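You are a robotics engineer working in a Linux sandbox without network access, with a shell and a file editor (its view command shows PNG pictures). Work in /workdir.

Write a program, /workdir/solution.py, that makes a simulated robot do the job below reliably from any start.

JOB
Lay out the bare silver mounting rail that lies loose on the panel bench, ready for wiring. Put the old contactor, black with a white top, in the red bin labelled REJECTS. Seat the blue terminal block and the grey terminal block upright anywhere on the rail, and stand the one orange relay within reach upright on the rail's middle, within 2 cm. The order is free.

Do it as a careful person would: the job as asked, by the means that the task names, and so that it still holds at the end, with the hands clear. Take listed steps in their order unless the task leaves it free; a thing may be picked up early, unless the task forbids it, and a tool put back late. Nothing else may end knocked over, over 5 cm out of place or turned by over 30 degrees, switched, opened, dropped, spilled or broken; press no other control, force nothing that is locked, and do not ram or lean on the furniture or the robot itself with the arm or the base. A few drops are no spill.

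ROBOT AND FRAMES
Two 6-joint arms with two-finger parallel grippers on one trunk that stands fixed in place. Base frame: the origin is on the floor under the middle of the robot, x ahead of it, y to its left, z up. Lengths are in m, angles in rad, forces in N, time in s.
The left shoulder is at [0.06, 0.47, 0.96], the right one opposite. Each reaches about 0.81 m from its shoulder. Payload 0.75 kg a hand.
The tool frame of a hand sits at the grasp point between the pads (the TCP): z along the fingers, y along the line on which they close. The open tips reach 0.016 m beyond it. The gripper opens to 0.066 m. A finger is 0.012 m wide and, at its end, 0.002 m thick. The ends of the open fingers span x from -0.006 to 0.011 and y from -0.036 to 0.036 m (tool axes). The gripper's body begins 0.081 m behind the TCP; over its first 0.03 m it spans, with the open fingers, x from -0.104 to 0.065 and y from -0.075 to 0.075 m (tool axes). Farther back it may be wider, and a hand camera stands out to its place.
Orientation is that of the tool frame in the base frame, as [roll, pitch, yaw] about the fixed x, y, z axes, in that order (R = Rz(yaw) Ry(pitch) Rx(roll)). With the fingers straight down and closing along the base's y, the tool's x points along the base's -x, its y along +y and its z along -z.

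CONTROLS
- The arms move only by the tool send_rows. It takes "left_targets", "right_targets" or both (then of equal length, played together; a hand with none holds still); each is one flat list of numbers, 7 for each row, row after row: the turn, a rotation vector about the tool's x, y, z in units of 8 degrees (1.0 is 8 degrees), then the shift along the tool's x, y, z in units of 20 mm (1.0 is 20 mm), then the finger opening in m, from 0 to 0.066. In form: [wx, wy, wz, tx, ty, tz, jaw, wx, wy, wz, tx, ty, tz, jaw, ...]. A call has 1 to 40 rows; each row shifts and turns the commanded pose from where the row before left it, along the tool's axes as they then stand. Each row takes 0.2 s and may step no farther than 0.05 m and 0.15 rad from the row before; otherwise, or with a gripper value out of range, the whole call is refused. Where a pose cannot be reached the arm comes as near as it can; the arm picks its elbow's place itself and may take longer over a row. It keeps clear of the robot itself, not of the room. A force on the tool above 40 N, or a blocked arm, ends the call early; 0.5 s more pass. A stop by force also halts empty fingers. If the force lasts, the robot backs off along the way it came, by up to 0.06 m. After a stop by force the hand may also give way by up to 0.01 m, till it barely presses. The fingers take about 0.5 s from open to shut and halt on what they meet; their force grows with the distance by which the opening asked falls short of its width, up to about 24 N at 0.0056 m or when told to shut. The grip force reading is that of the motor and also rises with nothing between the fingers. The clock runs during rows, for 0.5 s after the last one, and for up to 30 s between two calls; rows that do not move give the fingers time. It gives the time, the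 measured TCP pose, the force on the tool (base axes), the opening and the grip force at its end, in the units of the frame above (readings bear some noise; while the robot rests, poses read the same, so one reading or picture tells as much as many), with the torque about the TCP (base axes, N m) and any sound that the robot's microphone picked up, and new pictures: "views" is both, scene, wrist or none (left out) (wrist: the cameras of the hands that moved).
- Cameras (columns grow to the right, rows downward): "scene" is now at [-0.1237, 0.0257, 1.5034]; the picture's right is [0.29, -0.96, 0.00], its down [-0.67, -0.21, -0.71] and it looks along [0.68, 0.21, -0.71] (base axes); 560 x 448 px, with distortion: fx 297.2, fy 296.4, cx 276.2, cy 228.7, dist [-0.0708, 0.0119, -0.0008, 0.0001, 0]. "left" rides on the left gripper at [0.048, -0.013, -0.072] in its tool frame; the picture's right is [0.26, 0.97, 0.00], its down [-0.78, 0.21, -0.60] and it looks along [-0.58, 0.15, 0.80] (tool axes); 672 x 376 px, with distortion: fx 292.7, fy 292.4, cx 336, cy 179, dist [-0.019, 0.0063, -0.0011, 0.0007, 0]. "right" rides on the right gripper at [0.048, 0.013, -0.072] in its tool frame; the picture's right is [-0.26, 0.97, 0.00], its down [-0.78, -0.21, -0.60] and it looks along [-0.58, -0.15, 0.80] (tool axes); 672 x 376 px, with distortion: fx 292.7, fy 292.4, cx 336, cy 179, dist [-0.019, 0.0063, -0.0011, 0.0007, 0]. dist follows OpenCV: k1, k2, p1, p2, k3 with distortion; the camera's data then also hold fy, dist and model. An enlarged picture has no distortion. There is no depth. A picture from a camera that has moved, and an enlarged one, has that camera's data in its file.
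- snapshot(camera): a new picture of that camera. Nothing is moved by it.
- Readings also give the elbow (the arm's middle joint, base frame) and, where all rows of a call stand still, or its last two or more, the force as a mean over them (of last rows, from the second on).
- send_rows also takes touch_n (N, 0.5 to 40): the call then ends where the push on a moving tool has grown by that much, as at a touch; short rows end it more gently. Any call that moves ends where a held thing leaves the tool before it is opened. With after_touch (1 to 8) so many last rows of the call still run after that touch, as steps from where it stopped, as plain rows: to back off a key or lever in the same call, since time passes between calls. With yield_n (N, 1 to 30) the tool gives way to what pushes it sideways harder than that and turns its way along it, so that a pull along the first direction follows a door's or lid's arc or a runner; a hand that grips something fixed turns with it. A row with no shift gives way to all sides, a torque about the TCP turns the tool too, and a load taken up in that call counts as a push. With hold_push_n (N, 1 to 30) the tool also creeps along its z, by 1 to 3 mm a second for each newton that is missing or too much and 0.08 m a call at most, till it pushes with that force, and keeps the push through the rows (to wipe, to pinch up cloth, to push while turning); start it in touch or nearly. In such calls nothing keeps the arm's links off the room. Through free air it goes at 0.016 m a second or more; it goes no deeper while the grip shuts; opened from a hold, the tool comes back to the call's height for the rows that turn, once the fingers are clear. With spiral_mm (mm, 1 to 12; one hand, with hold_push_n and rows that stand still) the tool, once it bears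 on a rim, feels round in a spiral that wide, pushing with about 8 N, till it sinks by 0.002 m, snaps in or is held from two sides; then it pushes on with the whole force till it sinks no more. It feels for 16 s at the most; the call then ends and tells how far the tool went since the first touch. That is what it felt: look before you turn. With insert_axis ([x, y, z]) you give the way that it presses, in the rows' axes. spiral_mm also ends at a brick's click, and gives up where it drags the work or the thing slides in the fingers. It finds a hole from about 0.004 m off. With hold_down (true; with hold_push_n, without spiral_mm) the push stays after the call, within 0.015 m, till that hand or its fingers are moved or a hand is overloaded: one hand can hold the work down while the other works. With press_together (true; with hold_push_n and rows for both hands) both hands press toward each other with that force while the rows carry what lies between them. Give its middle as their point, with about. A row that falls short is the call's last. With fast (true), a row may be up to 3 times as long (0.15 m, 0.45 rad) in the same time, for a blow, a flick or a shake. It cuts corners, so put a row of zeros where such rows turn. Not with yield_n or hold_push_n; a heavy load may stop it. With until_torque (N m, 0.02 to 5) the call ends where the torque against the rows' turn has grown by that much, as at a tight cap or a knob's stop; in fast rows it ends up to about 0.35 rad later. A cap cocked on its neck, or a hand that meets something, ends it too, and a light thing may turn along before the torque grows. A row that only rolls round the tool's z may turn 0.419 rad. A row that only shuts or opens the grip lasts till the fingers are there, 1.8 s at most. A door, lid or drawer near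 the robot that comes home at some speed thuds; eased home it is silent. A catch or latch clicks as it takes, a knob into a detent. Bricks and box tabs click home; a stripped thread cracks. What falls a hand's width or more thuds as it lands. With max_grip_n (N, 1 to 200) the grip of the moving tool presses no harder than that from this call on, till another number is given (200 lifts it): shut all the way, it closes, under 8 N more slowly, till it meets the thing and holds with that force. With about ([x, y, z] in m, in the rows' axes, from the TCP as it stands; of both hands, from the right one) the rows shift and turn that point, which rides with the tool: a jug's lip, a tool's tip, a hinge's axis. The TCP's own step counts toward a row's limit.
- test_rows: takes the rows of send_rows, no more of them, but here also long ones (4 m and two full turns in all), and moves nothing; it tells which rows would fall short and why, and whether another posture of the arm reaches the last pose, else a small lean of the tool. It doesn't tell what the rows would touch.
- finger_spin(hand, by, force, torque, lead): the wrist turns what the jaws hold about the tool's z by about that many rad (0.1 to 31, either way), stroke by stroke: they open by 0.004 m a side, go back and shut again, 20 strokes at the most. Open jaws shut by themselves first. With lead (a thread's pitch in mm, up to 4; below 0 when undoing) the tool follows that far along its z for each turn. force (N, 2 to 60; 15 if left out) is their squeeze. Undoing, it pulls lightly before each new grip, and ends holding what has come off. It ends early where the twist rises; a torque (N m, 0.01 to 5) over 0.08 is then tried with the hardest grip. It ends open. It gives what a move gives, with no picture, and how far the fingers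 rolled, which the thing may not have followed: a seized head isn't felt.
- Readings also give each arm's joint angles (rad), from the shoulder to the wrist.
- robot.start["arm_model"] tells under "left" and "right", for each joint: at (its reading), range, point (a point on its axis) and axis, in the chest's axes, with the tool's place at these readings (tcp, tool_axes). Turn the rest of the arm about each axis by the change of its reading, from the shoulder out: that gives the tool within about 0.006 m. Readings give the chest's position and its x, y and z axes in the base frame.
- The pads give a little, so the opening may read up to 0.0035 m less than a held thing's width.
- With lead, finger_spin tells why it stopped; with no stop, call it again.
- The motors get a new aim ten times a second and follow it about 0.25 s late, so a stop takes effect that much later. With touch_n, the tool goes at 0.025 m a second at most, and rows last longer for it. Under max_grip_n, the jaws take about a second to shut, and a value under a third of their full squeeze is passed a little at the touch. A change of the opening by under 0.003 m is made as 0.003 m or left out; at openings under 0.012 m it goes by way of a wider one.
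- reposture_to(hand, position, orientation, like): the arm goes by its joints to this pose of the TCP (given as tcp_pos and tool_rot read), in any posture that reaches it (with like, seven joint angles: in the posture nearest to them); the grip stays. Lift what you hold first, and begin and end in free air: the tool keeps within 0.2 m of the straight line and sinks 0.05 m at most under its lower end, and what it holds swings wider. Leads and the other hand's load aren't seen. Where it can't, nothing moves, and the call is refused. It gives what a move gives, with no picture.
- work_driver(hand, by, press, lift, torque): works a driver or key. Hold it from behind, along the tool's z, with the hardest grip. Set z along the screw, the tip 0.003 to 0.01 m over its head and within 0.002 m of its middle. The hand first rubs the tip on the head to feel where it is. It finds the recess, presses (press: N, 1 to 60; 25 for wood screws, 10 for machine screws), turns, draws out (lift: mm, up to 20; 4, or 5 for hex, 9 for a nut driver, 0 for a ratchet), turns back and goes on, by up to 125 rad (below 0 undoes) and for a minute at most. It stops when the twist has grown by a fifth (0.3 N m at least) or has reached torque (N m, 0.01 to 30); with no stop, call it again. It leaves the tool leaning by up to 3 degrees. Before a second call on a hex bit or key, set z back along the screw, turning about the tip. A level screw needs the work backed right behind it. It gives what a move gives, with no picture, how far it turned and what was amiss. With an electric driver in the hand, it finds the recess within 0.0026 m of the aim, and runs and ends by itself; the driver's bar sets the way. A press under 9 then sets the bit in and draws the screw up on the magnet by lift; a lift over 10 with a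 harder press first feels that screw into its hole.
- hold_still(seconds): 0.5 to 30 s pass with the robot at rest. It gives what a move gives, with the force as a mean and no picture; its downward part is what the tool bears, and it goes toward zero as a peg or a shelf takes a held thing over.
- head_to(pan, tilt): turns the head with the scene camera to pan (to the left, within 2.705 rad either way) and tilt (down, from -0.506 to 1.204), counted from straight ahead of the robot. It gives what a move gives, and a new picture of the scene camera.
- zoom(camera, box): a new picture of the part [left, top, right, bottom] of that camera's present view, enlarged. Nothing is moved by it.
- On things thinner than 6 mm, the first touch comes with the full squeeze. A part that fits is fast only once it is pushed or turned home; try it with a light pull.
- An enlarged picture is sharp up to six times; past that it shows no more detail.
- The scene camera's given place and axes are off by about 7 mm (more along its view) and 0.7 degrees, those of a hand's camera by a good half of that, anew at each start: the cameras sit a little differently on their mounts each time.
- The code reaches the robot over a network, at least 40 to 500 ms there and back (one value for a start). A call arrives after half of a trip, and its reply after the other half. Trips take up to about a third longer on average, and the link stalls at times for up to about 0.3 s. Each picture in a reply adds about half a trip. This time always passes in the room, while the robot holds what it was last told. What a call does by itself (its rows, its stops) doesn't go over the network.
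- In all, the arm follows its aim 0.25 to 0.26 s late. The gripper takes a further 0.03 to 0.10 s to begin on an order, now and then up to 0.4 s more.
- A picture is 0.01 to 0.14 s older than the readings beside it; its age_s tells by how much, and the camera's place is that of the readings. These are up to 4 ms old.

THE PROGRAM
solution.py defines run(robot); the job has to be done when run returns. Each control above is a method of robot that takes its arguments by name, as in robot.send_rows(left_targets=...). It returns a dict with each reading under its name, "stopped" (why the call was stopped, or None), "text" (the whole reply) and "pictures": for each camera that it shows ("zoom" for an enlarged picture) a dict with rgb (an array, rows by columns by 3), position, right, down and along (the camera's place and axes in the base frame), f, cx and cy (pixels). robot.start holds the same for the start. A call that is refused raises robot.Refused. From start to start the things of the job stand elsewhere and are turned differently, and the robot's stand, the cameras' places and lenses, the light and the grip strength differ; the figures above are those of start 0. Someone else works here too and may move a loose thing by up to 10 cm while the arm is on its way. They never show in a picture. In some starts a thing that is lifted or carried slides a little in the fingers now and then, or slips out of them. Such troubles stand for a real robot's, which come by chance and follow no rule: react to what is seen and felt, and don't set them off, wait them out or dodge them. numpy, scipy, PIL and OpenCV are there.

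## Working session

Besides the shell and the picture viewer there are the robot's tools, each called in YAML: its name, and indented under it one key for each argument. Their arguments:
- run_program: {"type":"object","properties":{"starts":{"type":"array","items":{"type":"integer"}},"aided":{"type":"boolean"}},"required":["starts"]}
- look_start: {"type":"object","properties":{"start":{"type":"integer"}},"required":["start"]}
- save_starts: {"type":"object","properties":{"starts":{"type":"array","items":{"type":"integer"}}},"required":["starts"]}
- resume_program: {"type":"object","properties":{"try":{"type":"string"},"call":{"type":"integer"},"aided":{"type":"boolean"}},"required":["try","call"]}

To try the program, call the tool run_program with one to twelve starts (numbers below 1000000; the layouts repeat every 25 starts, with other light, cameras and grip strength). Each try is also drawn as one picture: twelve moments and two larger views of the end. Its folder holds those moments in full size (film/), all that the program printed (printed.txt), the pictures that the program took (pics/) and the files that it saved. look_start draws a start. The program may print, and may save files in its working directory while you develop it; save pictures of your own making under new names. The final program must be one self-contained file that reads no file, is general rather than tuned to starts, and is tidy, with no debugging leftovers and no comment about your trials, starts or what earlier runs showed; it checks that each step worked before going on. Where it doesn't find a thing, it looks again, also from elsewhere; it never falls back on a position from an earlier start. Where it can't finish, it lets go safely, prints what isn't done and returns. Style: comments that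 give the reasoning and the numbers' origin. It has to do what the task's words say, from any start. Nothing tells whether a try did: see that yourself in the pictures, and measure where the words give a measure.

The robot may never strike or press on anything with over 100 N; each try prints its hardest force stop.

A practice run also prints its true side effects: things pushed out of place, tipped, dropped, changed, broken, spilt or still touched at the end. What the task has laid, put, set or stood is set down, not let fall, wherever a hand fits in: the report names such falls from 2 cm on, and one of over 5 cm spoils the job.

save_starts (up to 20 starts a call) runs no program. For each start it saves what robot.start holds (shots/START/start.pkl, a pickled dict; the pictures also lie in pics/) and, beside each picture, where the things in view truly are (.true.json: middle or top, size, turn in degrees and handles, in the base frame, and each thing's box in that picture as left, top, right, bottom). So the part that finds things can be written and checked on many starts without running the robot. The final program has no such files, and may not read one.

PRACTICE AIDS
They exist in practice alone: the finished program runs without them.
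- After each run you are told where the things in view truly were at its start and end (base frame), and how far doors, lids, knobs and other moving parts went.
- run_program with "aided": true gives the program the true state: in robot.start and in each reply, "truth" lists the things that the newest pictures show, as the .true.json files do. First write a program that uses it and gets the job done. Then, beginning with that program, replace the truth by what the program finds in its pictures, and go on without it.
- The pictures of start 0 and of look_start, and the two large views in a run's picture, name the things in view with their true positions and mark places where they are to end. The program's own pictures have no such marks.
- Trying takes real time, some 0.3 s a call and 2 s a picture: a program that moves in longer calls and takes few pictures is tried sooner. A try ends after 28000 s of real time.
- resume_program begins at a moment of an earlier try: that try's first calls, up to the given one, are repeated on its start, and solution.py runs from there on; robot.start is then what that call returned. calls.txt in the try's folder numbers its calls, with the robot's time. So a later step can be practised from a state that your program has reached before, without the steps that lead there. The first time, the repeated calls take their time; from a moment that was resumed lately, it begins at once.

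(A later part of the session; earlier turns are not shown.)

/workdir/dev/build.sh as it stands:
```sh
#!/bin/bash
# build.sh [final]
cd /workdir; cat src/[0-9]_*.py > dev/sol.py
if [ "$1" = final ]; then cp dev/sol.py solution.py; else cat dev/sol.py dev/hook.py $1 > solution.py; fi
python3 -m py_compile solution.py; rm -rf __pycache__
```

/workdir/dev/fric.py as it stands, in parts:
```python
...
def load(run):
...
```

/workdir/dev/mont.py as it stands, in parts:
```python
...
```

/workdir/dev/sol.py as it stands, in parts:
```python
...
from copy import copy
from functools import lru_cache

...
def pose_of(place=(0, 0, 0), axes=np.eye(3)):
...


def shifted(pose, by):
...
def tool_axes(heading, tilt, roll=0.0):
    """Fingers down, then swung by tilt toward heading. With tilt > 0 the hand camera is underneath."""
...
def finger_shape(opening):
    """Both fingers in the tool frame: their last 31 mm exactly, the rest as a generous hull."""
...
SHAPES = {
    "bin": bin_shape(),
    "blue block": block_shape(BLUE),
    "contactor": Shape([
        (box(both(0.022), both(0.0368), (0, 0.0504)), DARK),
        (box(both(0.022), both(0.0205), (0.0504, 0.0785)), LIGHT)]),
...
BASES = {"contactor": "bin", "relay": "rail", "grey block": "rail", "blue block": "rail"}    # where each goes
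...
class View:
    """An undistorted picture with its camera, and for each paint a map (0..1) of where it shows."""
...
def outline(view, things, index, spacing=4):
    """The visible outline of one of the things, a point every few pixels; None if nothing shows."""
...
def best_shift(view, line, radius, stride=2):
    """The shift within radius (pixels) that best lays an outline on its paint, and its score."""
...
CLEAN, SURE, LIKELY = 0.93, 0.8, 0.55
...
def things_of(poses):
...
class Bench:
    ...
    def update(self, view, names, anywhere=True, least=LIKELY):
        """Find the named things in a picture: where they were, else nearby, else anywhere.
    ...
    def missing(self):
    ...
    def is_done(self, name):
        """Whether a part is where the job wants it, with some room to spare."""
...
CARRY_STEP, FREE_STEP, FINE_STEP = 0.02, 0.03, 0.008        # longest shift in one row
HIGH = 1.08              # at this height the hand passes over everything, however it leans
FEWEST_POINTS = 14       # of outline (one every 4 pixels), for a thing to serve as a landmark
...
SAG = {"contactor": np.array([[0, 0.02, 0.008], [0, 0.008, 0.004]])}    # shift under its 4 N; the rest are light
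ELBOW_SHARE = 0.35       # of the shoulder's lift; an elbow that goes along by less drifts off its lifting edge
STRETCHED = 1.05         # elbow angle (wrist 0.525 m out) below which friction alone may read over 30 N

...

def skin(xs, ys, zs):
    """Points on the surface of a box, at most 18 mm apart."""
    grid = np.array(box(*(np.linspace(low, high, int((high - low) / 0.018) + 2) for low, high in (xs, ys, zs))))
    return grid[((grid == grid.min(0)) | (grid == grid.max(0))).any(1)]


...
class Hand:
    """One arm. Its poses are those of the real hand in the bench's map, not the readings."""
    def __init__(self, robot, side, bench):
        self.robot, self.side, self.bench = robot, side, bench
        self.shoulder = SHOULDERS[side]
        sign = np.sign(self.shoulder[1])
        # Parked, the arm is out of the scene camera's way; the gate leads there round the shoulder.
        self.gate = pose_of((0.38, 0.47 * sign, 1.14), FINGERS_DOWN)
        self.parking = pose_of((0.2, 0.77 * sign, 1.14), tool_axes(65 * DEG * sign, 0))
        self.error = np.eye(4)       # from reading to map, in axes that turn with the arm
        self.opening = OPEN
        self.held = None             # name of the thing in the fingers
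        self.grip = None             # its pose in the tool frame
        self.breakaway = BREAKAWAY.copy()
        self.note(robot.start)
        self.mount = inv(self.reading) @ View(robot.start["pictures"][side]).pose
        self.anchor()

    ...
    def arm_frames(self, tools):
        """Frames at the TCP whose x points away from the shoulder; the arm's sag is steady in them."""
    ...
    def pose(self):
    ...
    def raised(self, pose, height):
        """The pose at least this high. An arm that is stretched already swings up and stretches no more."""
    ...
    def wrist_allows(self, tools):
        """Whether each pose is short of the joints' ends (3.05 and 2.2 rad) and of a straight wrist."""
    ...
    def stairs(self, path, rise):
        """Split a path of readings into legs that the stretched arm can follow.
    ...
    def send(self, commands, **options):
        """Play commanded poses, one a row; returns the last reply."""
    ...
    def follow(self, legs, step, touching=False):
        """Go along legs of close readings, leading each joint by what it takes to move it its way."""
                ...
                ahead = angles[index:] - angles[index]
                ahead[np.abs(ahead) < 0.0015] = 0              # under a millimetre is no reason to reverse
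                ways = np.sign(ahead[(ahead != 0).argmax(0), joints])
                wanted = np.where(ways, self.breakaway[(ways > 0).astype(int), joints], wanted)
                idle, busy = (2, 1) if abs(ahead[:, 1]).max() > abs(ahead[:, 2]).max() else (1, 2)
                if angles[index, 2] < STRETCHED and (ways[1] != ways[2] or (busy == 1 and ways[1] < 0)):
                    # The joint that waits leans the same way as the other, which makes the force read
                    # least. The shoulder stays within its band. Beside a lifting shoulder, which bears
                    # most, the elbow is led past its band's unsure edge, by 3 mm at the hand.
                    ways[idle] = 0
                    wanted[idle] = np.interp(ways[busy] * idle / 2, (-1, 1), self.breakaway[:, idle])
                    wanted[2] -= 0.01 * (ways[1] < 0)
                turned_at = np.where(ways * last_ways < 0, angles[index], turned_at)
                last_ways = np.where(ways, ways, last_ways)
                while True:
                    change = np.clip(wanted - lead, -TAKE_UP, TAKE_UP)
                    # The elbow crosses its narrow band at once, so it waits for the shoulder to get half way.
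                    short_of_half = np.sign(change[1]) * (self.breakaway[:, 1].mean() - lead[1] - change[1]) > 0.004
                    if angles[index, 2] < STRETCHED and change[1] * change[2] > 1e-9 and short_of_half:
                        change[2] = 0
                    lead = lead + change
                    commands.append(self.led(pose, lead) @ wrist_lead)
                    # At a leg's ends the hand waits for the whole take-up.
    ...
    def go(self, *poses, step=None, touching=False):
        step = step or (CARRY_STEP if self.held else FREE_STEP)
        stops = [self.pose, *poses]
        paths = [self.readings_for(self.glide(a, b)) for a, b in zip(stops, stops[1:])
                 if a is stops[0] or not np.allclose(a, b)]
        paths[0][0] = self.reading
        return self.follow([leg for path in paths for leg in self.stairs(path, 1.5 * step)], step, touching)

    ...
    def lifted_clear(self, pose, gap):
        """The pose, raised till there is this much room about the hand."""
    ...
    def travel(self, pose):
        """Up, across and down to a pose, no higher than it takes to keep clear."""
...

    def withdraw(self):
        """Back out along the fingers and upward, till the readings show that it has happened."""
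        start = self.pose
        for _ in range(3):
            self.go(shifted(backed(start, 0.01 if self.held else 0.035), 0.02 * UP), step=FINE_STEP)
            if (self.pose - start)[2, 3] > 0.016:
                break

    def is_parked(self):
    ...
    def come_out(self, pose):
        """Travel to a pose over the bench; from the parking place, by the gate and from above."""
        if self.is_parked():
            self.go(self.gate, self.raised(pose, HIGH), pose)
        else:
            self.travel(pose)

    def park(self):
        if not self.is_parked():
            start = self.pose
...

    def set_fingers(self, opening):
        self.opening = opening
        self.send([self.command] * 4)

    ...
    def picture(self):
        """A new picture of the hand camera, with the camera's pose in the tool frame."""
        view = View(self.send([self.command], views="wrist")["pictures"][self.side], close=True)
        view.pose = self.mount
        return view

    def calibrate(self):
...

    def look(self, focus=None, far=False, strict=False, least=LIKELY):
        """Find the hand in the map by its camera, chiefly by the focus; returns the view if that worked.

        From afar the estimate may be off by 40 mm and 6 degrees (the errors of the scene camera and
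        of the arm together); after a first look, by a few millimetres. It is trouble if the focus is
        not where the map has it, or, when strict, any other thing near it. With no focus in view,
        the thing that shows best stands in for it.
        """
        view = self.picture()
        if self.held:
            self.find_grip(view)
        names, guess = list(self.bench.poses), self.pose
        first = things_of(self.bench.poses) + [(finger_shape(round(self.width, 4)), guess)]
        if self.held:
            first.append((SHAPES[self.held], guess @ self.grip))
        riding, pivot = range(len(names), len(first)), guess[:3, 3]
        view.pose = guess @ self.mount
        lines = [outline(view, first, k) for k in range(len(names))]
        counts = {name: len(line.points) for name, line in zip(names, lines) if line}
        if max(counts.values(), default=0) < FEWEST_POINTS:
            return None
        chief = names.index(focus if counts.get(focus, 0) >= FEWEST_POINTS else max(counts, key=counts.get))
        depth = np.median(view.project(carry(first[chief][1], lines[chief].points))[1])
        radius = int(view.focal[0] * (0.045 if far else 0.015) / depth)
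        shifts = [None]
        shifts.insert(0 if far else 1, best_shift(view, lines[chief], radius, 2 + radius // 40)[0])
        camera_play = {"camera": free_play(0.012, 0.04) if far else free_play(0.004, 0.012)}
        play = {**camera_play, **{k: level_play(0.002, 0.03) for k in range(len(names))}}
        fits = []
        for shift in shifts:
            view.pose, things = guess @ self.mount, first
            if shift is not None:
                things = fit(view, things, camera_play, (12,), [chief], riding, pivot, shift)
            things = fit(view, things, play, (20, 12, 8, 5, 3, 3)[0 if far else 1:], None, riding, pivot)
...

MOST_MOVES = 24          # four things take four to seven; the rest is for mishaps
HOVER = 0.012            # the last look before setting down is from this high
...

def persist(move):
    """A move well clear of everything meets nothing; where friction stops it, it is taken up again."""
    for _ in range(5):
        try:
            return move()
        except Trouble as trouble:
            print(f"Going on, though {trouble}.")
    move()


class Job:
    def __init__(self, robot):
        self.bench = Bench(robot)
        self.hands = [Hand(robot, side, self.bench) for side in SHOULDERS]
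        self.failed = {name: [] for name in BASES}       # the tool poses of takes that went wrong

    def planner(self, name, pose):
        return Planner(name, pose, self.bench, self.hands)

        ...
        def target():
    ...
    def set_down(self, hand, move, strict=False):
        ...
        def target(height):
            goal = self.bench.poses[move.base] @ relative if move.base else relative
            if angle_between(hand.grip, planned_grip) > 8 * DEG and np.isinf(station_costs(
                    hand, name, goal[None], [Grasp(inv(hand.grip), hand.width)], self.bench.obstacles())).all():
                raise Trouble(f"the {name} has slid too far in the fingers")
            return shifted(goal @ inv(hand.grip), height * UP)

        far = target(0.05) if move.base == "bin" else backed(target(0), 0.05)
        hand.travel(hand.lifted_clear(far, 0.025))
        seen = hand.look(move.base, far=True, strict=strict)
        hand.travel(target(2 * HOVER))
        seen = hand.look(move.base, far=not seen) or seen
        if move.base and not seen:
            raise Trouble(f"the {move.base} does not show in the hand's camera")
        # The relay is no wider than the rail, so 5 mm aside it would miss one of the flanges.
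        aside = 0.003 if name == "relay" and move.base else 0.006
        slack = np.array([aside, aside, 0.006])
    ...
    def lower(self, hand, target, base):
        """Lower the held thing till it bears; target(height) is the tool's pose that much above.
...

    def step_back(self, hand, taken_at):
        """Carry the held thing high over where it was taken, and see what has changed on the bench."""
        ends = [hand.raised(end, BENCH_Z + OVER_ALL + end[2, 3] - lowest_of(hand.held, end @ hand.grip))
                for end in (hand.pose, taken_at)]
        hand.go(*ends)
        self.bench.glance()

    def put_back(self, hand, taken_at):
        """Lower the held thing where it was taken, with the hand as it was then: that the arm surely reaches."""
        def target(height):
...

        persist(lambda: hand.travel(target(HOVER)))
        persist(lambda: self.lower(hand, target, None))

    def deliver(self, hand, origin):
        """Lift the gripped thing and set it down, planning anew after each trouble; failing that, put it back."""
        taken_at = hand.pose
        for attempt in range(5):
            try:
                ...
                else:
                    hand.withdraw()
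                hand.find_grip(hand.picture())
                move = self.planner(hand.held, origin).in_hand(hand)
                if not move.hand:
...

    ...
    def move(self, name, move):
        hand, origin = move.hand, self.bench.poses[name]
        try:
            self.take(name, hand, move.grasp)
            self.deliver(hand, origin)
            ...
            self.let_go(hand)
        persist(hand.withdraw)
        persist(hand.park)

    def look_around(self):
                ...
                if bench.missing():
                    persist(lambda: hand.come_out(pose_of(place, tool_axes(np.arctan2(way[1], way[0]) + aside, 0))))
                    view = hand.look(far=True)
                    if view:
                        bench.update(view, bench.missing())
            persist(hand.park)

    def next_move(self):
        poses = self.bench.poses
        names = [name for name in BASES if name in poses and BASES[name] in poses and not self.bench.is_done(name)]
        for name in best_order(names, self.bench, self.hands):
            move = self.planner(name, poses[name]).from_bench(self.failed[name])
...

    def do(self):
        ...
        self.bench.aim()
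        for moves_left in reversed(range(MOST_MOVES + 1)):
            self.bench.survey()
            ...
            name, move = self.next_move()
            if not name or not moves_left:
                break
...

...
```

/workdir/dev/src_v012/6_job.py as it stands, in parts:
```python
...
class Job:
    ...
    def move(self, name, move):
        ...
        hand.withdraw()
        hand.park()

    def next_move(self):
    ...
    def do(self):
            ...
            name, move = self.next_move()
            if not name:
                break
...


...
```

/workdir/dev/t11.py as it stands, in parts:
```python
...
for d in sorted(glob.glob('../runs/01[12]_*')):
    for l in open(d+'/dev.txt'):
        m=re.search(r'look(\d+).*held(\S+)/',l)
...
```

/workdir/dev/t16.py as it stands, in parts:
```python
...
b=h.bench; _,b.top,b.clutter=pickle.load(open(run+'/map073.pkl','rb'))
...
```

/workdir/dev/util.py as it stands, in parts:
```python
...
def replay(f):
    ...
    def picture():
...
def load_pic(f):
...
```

```bash
cd /workdir && python3 - <<'EOF'
def sub(path, old, new, count=1):
    s=open(path).read(); assert s.count(old)>=1, (path, old); open(path,'w').write(s.replace(old,new,count))
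S,V,B,H,P,J=[f'src/{n}.py' for n in('1_shapes','2_vision','3_bench','4_hand','5_plan','6_job')]
sub(S,'from functools import lru_cache','from functools import lru_cache, wraps')
sub(H,'''def skin(xs''','''def persistent(move):
    """For moves through free air. Friction alone may stop them (see Hand.stairs): they are taken up again."""
    @wraps(move)
    def again(*args):
        for _ in range(MOST_STOPS):
            try:
                return move(*args)
            except Trouble as trouble:
                print(f"Going on, though {trouble}.")
        return move(*args)
    return again


def skin(xs''')
sub(H,'''STRETCHED = 1.05 ''','''MOST_STOPS = 12          # in one move; a stretched, loaded shoulder breaks loose at about every other go
STRETCHED = 1.05 ''')
sub(H,'''                    # most, the elbow is led past its band's unsure edge, by 3 mm at the hand.
''','''                    # most, the elbow is led past its band's unsure edge: by 3 mm at the hand, twice that loaded.
''')
sub(H,'wanted[2] -= 0.01 * (ways[1] < 0)','wanted[2] -= (0.02 if self.held in SAG else 0.01) * (ways[1] < 0)')
sub(H,'''        return self.follow([leg for path in paths for leg in self.stairs(path, 1.5 * step)], step, touching)''',
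'''        # Each stair has the shoulder break loose anew, so they are small only for close work.
        rise = 0.1 if step > FINE_STEP or self.held in SAG else 1.5 * step
        return self.follow([leg for path in paths for leg in self.stairs(path, rise)], step, touching)''')
for d in ('home_in','travel','withdraw','park'):
    sub(H,f'    def {d}(',f'    @persistent\n    def {d}(')
sub(H,'''        if self.is_parked():
            self.go(self.gate, self.raised(pose, HIGH), pose)
        else:
            self.travel(pose)
''','''        try:
            if self.is_parked():
                return self.go(self.gate, self.raised(pose, HIGH), pose)
        except Trouble as trouble:
            print(f"Going on, though {trouble}.")
        return self.travel(pose)
''')

# --- what the camera would see from a pose
sub(H,'''    def look(self, focus''','''    def things_around(self, pose):
        """The mapped things, then the fingers and what they hold with the hand at a pose."""
        things = things_of(self.bench.poses) + [(finger_shape(round(self.width, 4)), pose)]
        return things + ([(SHAPES[self.held], pose @ self.grip)] if self.held else [])

    def outlines_from(self, view, pose):
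        """Set the view to the hand at a pose; returns the outlines of the mapped things that would show."""
        view.pose, things = pose @ self.mount, self.things_around(pose)
        lines = {name: outline(view, things, k) for k, name in enumerate(self.bench.poses)}
        return {name: line for name, line in lines.items() if line}

    def vantage(self, view, pose, name):
        """The pose, or one drawn in and aside where from there the held thing would hide the named one."""
        poses, frame = [], self.arm_frames(pose)[:3, :3]
        for back, aside in [(0, 0)] + [(back, side * back) for back in (0.04, 0.07, 0.1) for side in (1, -1)]:
            poses.append(self.lifted_clear(shifted(pose, frame @ (-back, aside, 0)), 0.025))
            line = self.outlines_from(view, poses[-1]).get(name)
            if line and len(line.points) >= 1.5 * FEWEST_POINTS and self.wrist_allows(poses[-1][None]).all():
                return poses[-1]
        return poses[0]

    def look(self, focus''')
sub(H,'''        first = things_of(self.bench.poses) + [(finger_shape(round(self.width, 4)), guess)]
        if self.held:
            first.append((SHAPES[self.held], guess @ self.grip))
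        riding, pivot = range(len(names), len(first)), guess[:3, 3]
        view.pose = guess @ self.mount
        lines = [outline(view, first, k) for k in range(len(names))]
        counts = {name: len(line.points) for name, line in zip(names, lines) if line}
''','''        first, lines = self.things_around(guess), self.outlines_from(view, guess)
        riding, pivot = range(len(names), len(first)), guess[:3, 3]
        counts = {name: len(line.points) for name, line in lines.items()}
''')
sub(H,'lines[chief].points','lines[names[chief]].points')
sub(H,'best_shift(view, lines[chief],','best_shift(view, lines[names[chief]],')
EOF
dev/build.sh final; cd dev; cat > t18.py <<'EOF'
# what would show of the base from poses drawn in and aside, at the far looks of past runs
from util import *
import re
for run in sorted(glob.glob('../runs/01[67]_*')):
    for l in open(run+'/dev.txt'):
        m=re.match(r'  look(\d+) (bin|rail) far (\w*)',l)
        if not m or 'held' not in l or (run.endswith('210') and int(m[1])>84): continue
        h,focus,k=replay(f'{run}/look{int(m[1]):03d}.pkl'); v=h.picture(); pose=h.pose
        fr=h.arm_frames(pose)[:3,:3]; out=[]
        for back,aside in [(0,0)]+[(b,s*b) for b in(.04,.07,.1) for s in(1,-1)]:
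            p=h.lifted_clear(shifted(pose,fr@(-back,aside,0)),0.025); line=h.outlines_from(v,p).get(focus); out.append(len(line.points) if line else 0)
        print(run[-3:],m[1],h.held,focus,m[3],out,re.findall(focus[:4]+r'[\d.]+/\d+',l))
EOF
OMP_NUM_THREADS=1 python3 t18.py
```

```text
141 21 relay rail  [17, 28, 51, 50, 74, 34, 86] ['rail0.84/49']
141 31 contactor bin  [131, 105, 67, 96, 47, 75, 16] ['bin0.75/102']
141 40 blue block rail  [52, 21, 127, 0, 69, 0, 0] ['rail1.00/75']
141 60 grey block rail  [90, 1, 48, 14, 62, 4, 59] ['rail1.00/56']
144 11 contactor bin  [42, 0, 17, 0, 28, 8, 78] ['bin1.00/45']
144 21 grey block rail  [175, 100, 120, 14, 105, 0, 95] ['rail0.99/137']
144 30 blue block rail  [64, 142, 114, 142, 104, 109, 78] ['rail1.00/51']
144 43 relay rail  [26, 1, 108, 26, 40, 24, 27] ['rail1.00/19']
200 6 contactor bin  [73, 58, 83, 70, 74, 136, 58] ['bin1.00/60']
200 15 relay rail  [158, 92, 129, 24, 137, 0, 108] ['rail0.98/154']
200 24 grey block rail  [71, 117, 124, 93, 104, 48, 80] ['rail0.98/59']
200 33 blue block rail  [88, 55, 47, 39, 102, 30, 114] ['rail0.89/93']
201 18 contactor bin  [94, 0, 31, 8, 39, 41, 49] ['bin1.00/83']
201 27 blue block rail  [121, 155, 164, 108, 138, 55, 115] ['rail0.98/109']
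201 36 grey block rail  [90, 69, 159, 56, 146, 13, 65] ['rail0.66/81']
201 45 relay rail  [101, 53, 84, 17, 106, 0, 96] ['rail1.00/104']
202 17 contactor bin UNSEEN [0, 0, 11, 0, 32, 29, 61] []
202 18 contactor bin  [113, 0, 0, 0, 19, 59, 47] ['bin0.88/152']
202 22 contactor bin  [15, 0, 7, 0, 33, 51, 61] ['bin1.00/29']
202 28 contactor bin UNSEEN [9, 0, 6, 0, 27, 41, 59] []
202 29 contactor bin  [120, 0, 6, 0, 37, 62, 60] ['bin0.96/159']
202 38 relay rail  [20, 30, 95, 46, 63, 34, 55] ['rail1.00/54']
202 47 grey block rail  [130, 12, 115, 0, 90, 0, 83] ['rail1.00/123']
202 56 blue block rail  [61, 114, 62, 105, 90, 68, 54] ['rail0.99/82']
203 16 relay rail  [19, 30, 94, 46, 69, 35, 63] ['rail0.99/34']
203 27 grey block rail  [122, 22, 89, 0, 80, 0, 75] ['rail0.99/95']
203 36 blue block rail  [47, 118, 55, 103, 101, 89, 80] ['rail0.98/50']
203 45 contactor bin  [0, 0, 0, 0, 11, 0, 23] ['bin0.91/34']
204 16 contactor bin  [126, 63, 59, 55, 86, 34, 113] ['bin0.91/118']
204 26 relay rail  [15, 33, 69, 55, 60, 55, 53] ['rail1.00/15']
204 35 grey block rail  [57, 115, 0, 55, 0, 21, 0] ['rail0.97/60']
204 44 blue block rail FAIL [58, 118, 82, 94, 74, 74, 41] ['rail0.97/61']
204 45 blue block rail  [44, 102, 87, 97, 86, 74, 56] ['rail0.98/44']
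206 6 contactor bin  [106, 36, 29, 47, 54, 70, 84] ['bin1.00/110']
206 16 relay rail  [6, 25, 60, 45, 45, 30, 37] []
206 25 grey block rail  [33, 0, 26, 0, 39, 0, 14] ['rail1.00/34']
206 34 blue block rail  [57, 108, 70, 92, 81, 52, 37] ['rail0.98/61']
207 14 contactor bin  [54, 0, 50, 3, 57, 27, 55] ['bin1.00/49']
207 24 grey block rail  [97, 168, 152, 157, 110, 125, 67] ['rail0.99/97']
207 33 relay rail  [86, 101, 75, 63, 54, 19, 22] ['rail1.00/95']
207 42 blue block rail  [78, 101, 41, 85, 24, 48, 0] ['rail1.00/75']
208 6 contactor bin  [62, 13, 20, 20, 34, 35, 16] ['bin0.97/62']
208 15 relay rail  [98, 115, 77, 66, 102, 27, 133] ['rail0.98/123']
208 31 grey block rail  [117, 101, 122, 85, 98, 74, 80] ['rail0.64/159']
208 34 grey block rail  [97, 101, 51, 88, 78, 78, 57] ['rail1.00/110']
208 43 blue block rail  [41, 92, 126, 45, 88, 0, 54] ['rail1.00/31']
209 6 contactor bin  [108, 108, 97, 79, 26, 67, 64] ['bin0.90/142']
209 15 grey block rail  [188, 115, 102, 98, 42, 85, 5] ['rail0.97/172']
209 25 relay rail  [113, 122, 86, 92, 73, 90, 58] ['rail0.98/125']
209 35 blue block rail  [66, 57, 123, 116, 109, 88, 83] ['rail0.99/58']
210 21 contactor bin  [129, 91, 138, 75, 54, 71, 17] ['bin0.95/131']
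210 30 relay rail  [149, 133, 93, 107, 35, 110, 4] ['rail0.98/157']
210 40 blue block rail  [133, 47, 80, 2, 85, 5, 69] ['rail0.99/127']
210 51 grey block rail  [33, 69, 3, 52, 14, 40, 4] ['rail0.96/46']
210 53 grey block rail  [56, 77, 39, 41, 45, 11, 8] ['rail0.98/54']
210 66 grey block rail  [37, 73, 31, 41, 42, 18, 17] ['rail0.97/65']
210 80 grey block rail  [46, 67, 28, 38, 42, 20, 13] ['rail0.97/61']
215 7 grey block rail  [19, 23, 12, 39, 0, 48, 0] ['rail1.00/21']
215 16 relay rail  [123, 101, 87, 95, 57, 89, 31] ['rail1.00/121']
215 42 contactor bin UNSEEN [0, 0, 52, 8, 61, 28, 81] []
215 43 contactor bin UNSEEN [0, 0, 53, 12, 66, 28, 89] []
220 16 contactor bin  [165, 94, 97, 100, 62, 103, 98] ['bin0.91/179']
220 29 grey block rail  [152, 129, 120, 121, 106, 116, 99] ['rail0.99/159']
220 40 relay rail  [24, 26, 40, 50, 37, 40, 11] ['rail1.00/21']
220 49 blue block rail  [66, 106, 110, 100, 100, 89, 75] ['rail0.98/70']
```

```bash
cd /workdir && python3 - <<'EOF'
def sub(path, old, new, count=1):
    s=open(path).read(); assert s.count(old)>=1, (path, old); open(path,'w').write(s.replace(old,new,count))
S,V,B,H,P,J=[f'src/{n}.py' for n in('1_shapes','2_vision','3_bench','4_hand','5_plan','6_job')]
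s=open(H).read(); a=s.index('    def outlines_from'); b=s.index('    def look(self')
s=s[:a]+'''    def outlines_from(self, view, pose):
        """Set the view to the hand at a pose; returns the outlines of the mapped things that would show."""
        view.pose, things = pose @ self.mount, self.things_around(pose)
        lines = {name: outline(view, things, k) for k, name in enumerate(self.bench.poses)}
        return {name: line for name, line in lines.items() if line}

    def vantage(self, pose, name):
        """A clear pose from which a thing shows well: this one, else drawn in and aside to see past the load."""
        ways = [(0, 0, 0)] + [(-back, side * back, 0) for back in (0.04, 0.07, 0.1) for side in (1, -1)]
        best = (-1, None)
        for way in ways @ self.arm_frames(pose)[:3, :3].T:
            choice = self.lifted_clear(shifted(pose, way), 0.025)
            line = self.outlines_from(copy(self.view), choice).get(name)
            count = len(line.points) if line and self.wrist_allows(choice[None]).all() else 0
            best = max(best, (count, choice), key=lambda found: found[0])
            if count >= 2 * FEWEST_POINTS:
                break
        return best[1]

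'''+s[b:]
open(H,'w').write(s)
sub(H,'''        self.mount = inv(self.reading) @ View(robot.start["pictures"][side]).pose
''','''        self.view = View(robot.start["pictures"][side])          # the newest picture
        self.mount = inv(self.reading) @ self.view.pose
''')
sub(H,'''        view = View(self.send([self.command], views="wrist")["pictures"][self.side], close=True)
        view.pose = self.mount
        return view
''','''        self.view = View(self.send([self.command], views="wrist")["pictures"][self.side], close=True)
        self.view.pose = self.mount
        return self.view
''')
sub(H,'    def set_fingers(','    @persistent\n    def set_fingers(')
s=open(J).read(); a=s.index('def persist(move)'); b=s.index('class Job')
open(J,'w').write(s[:a]+s[b:])
sub(J,'MOST_MOVES = 24          # four things take four to seven; the rest is for mishaps','MOST_MOVES = 8           # of one thing, which takes one or two; the rest is for mishaps')
sub(J,'''takes that went wrong
''','''takes that went wrong
        self.moves_left = dict.fromkeys(BASES, MOST_MOVES)
''')
sub(J,'hand.travel(hand.lifted_clear(far, 0.025))','hand.travel(hand.vantage(far, move.base))')
sub(J,'    def step_back(','    @persistent\n    def step_back(')
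sub(J,'''        persist(lambda: hand.travel(target(HOVER)))
        persist(lambda: self.lower(hand, target, None))
''','''        try:
            hand.travel(target(HOVER))
        except Trouble as trouble:
            print(f"Lowering the {hand.held} right here, as {trouble}.")
            taken_at = hand.pose
        persistent(self.lower)(hand, target, None)
''')
sub(J,'''        hand, origin = move.hand, self.bench.poses[name]
''','''        hand, origin = move.hand, self.bench.poses[name]
        self.moves_left[name] -= 1
''')
sub(J,'''        persist(hand.withdraw)
        persist(hand.park)
''','''        hand.withdraw()
        hand.park()
''')
sub(J,'persist(lambda: hand.come_out(pose_of(place, tool_axes(np.arctan2(way[1], way[0]) + aside, 0))))','hand.come_out(pose_of(place, tool_axes(np.arctan2(way[1], way[0]) + aside, 0)))')
sub(J,'''                        bench.update(view, bench.missing())
            persist(hand.park)''','''                        bench.update(view, bench.missing(), least=SURE)
            hand.park()''')
sub(J,'''        names = [name for name in BASES if name in poses and BASES[name] in poses and not self.bench.is_done(name)]
''','''        names = [name for name, base in BASES.items()
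                 if name in poses and base in poses and self.moves_left[name] and not self.bench.is_done(name)]
''')
sub(J,'''            persist(hand.park)
''','''            hand.park()
''')
sub(J,'for moves_left in reversed(range(MOST_MOVES + 1)):','while True:')
sub(J,'if not name or not moves_left:','if not name:')
EOF
grep -n "persist\b\|persist(" src/*.py; dev/build.sh; cd dev; cat >> t16.py <<'EOF'
b.scene=None; views=[View(load_pic(f'{run}/pics/367_zoom.png'))]
print(b.update(views[0],list(SHAPES)),[b.is_done(n) for n in BASES])
h,focus,k=replay('../runs/017_start215/look042.pkl'); h.view=h.picture(); t=time.time(); print((h.vantage(h.pose,'bin')-h.pose)[:3,3]*1e3,(h.vantage(h.pose,None)-h.pose)[:3,3]*1e3,time.time()-t)
EOF
OMP_NUM_THREADS=1 python3 t16.py
```

```text
(0.95, 20) 73 0.523038605230386
(0.0, 0) None 0.0
{'bin': np.float64(0.8387096774193549), 'blue block': np.float64(1.0), 'contactor': np.float64(0.9152542372881356), 'relay': np.float64(0.9411764705882353), 'rail': 0.7360000000000001, 'grey block': np.float64(0.9523809523809523)} [np.True_, np.True_, np.True_, np.True_]
[-43.5 -36.2  10. ] [-3.6  0.2 10. ] 0.22814202308654785
```

```bash
cd /workdir; ls; ls src dev | head -80; wc -l src/*.py; cat dev/hook.py; cat dev/build.sh
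```

```text
dev
pics
runs
shots
solution.py
src
start0
dev:
D.pkl
a.png
b.png
build.sh
collect1.py
collect2.py
dims.py
err.py
fing.py
fric.py
hook.py
lst.py
m0.png
m1.png
m2.png
map_25.pkl
map_26.pkl
map_27.pkl
map_28.pkl
map_29.pkl
map_30.pkl
map_31.pkl
map_33.pkl
map_34.pkl
map_35.pkl
map_36.pkl
map_37.pkl
mont.py
o1.txt
o2.txt
rep.py
sol.py
src_v012
src_v015b
src_v017
t1.py
t10.py
t11.py
t12.py
t13.py
t14.py
t15.py
t16.py
t17.py
t18.py
t2.py
t3.py
t4.py
t5.py
t6.py
t7.py
t8.py
t9.npy
t9.py
t_det.py
t_plan.py
util.py
v0.py
x1.py
x_base.py
x_rep.py

src:
1_shapes.py
2_vision.py
3_bench.py
4_hand.py
5_plan.py
6_job.py
  224 src/1_shapes.py
  391 src/2_vision.py
  212 src/3_bench.py
  541 src/4_hand.py
  233 src/5_plan.py
  240 src/6_job.py
 1841 total


# ================= DEV HOOKS =================
import time as _t, pickle as _pk, traceback as _tb
np.set_printoptions(precision=1, suppress=True, linewidth=200)
_LOG = open("dev.txt", "w"); _N = [0]; _LAST = {}
def _p(*a): print(*a, file=_LOG, flush=True)
def _draw(view, things, tag):
    im = np.clip(view.rgb[:, :, ::-1], 0, 255).astype(np.uint8).copy()
    for k in range(len(things)):
        o = outline(view, things, k)
        if o is None: continue
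        t, ok = find_edges(view, o, 3)
        for uv, g, tt in zip(o.pixels, ok, t):
            cv2.circle(im, tuple(int(v) for v in uv.round()), 1, (0, 255, 255) if g and abs(tt) < 1.5 else (255, 0, 255), -1)
    _N[0] += 1; cv2.imwrite(f"v{_N[0]:03d}_{tag}.jpg", im); return _N[0]
def _wrap(cls, name):
    def deco(f):
        old = getattr(cls, name)
        setattr(cls, name, lambda self, *a, **k: f(old, self, *a, **k))
    return deco
def _yaw(T): return np.degrees(np.arctan2(T[1, 0], T[0, 0]))
@_wrap(Hand, "picture")
def _(old, self):
    _LAST["view"] = old(self); return _LAST["view"]
@_wrap(Hand, "look")
def _(old, self, focus=None, **k):
    p0, g0, ok = self.pose, self.grip, False
    state = ({a: b for a, b in vars(self).items() if a not in ("robot", "bench")}, dict(self.bench.poses), focus, k)
    try:
        r = old(self, focus, **k); ok = True if r else None; return r
    finally:
        v = _LAST["view"]; T = v.pose @ inv(self.mount)
        th = things_of(self.bench.poses) + [(finger_shape(round(self.width, 4)), T)] + ([(SHAPES[self.held], T @ self.grip)] if self.held else [])
        n = _draw(v, th, "look"); names = list(self.bench.poses) + ["fing", "held"]
        pic = dict(_LAST["reply"]["pictures"][self.side]); pic["rgb"] = cv2.imencode(".png", pic["rgb"])[1]
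        _pk.dump((state, pic, {a: b for a, b in _LAST["reply"].items() if a != "pictures"}), open(f"look{n:03d}.pkl", "wb"))
        sc = " ".join(f"{names[i][:4]}{s:.2f}/{c}" for i in range(len(th)) for s, c in [agreement(v, th, i)] if c >= 15)
        _p(f"  look{n} {focus} {'far' if k.get('far') else ''} {'' if ok else 'UNSEEN' if ok is None else 'FAIL'} dp", (T - p0)[:3, 3] * 1e3, "dr", np.degrees(turn_vector(T @ inv(p0))), sc,
           *(("dgrip", (self.grip - g0)[:3, 3] * 1e3, np.degrees(turn_vector(self.grip @ inv(g0))), f"low {(lowest_of(self.held, T @ self.grip) - BENCH_Z) * 1e3:.1f} lean {np.degrees(lean_of(T @ self.grip)):.1f}") if self.held else ()))
@_wrap(Hand, "calibrate")
def _(old, self):
    m = self.mount; old(self); _p("calib", self.side, (self.mount - m)[:3, 3] * 1e3)
@_wrap(Hand, "follow")
def _(old, self, legs, *a, **k):
    r = old(self, legs, *a, **k); path = np.concatenate(legs)
    _p(f"    go {norm((path[-1] - path[0])[:3, 3]) * 1e3:.0f}mm miss", (self.reading - path[-1])[:3, 3] * 1e3, f"{np.degrees(angle_between(self.reading, path[-1])):.1f}deg d{norm(self.wrist_of(self.pose)) * 1e3:.0f} legs {len(legs)} F{norm(r[self.side + '_force']):.0f}", f"t={r['t']:.0f}", "lead", (self.lead * 1e3).round().astype(int), "sh", (self.breakaway[:, 1] * 1e3).round().astype(int),
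       "SHORT" if "short" in r["text"] else "")
    return r
@_wrap(Hand, "set_fingers")
def _(old, self, o, *a, **k):
    old(self, o, *a, **k); _p(f"  fingers {o * 1e3:.0f} -> {self.width * 1e3:.1f}")
@_wrap(Bench, "overview")
def _(old, self):
    _LAST["ov"] = old(self); return _LAST["ov"]
@_wrap(Bench, "survey")
def _(old, self):
    t = _t.time(); sc = old(self); n = _draw(_LAST["ov"], things_of(self.poses), "survey")
    _p(f"survey{n}", " | ".join(f"{k[:4]} {sc.get(k, 9):.2f} {T[0,3]*1e3:.0f},{T[1,3]*1e3:.0f},{(lowest_of(k,T)-BENCH_Z)*1e3:.0f} y{_yaw(T):.0f} l{np.degrees(lean_of(T)):.0f}{' DONE' if k in BASES and self.is_done(k) else ''}" for k, T in self.poses.items()), "MISSING" if len(self.poses) < 6 else "", f"{_t.time() - t:.0f}s")
    _pk.dump((self.poses, self.top, self.clutter), open(f"map{n:03d}.pkl", "wb")); return sc
@_wrap(Job, "move")
def _(old, self, name, m):
    T = tool_at(self.bench.poses[name], m.grasp)
    _p(f"MOVE {name} {m.hand.side} cost {m.cost:.1f} w{m.grasp.width * 1e3:.0f} gc{m.grasp.cost:.0f} skew {np.degrees(m.grasp.skew):.0f} tilt {-np.degrees(np.arcsin(T[2, 0])):.0f} reach {norm(m.hand.wrist_of(T)):.3f} -> {m.base}", m.goal[:2, 3] * 1e3)
    return old(self, name, m)
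@_wrap(Job, "take")
def _(old, self, *a):
    try: return old(self, *a)
    except Trouble as e: _p(" TROUBLE(take)", e); raise
@_wrap(Job, "set_down")
def _(old, self, hand, m, *a, **k):
    _p(f" SET cost {m.cost:.1f} {m.base}", m.goal[:2, 3] * 1e3 if m.hand else None)
    try: return old(self, hand, m, *a, **k)
    except Trouble as e: _p(" TROUBLE(set)", e); raise
@_wrap(Job, "look_around")
def _(old, self):
    _p("AROUND", self.bench.missing()); old(self); _p(" still", self.bench.missing())
@_wrap(Hand, "anchor")
def _(old, self):
    r = self.reading; old(self); _p("    ANCHOR", (self.reading - r)[:3, 3] * 1e3, _LAST.get("reply", {}).get("stopped") or "")
_J = []
class _Spy:
    def __init__(s, r): s.r = r; s.start = r.start
    def __getattr__(s, n): return getattr(s.r, n)
    def send_rows(s, **k):
        r = s.r.send_rows(**k); _LAST["reply"] = r
        _J.append((k, {a: b for a, b in r.items() if a != "pictures"})); return r
    def reposture_to(s, **k):
        try: r = s.r.reposture_to(**k)
        except s.r.Refused as e: _p("    REFUSED", e); raise
        _J.append((k, {a: b for a, b in r.items() if a != "pictures"})); return r
_run = run
def run(robot):
    try: _run(_Spy(robot))
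    except Exception: _p(_tb.format_exc()); __import__('sys').tracebacklimit = 0; raise
    finally: _pk.dump(({a: b for a, b in robot.start.items() if a != "pictures"}, _J), open("rows.pkl", "wb"))
#!/bin/bash
# build.sh [final]
cd /workdir; cat src/[0-9]_*.py > dev/sol.py
if [ "$1" = final ]; then cp dev/sol.py solution.py; else cat dev/sol.py dev/hook.py $1 > solution.py; fi
python3 -m py_compile solution.py; rm -rf __pycache__
```

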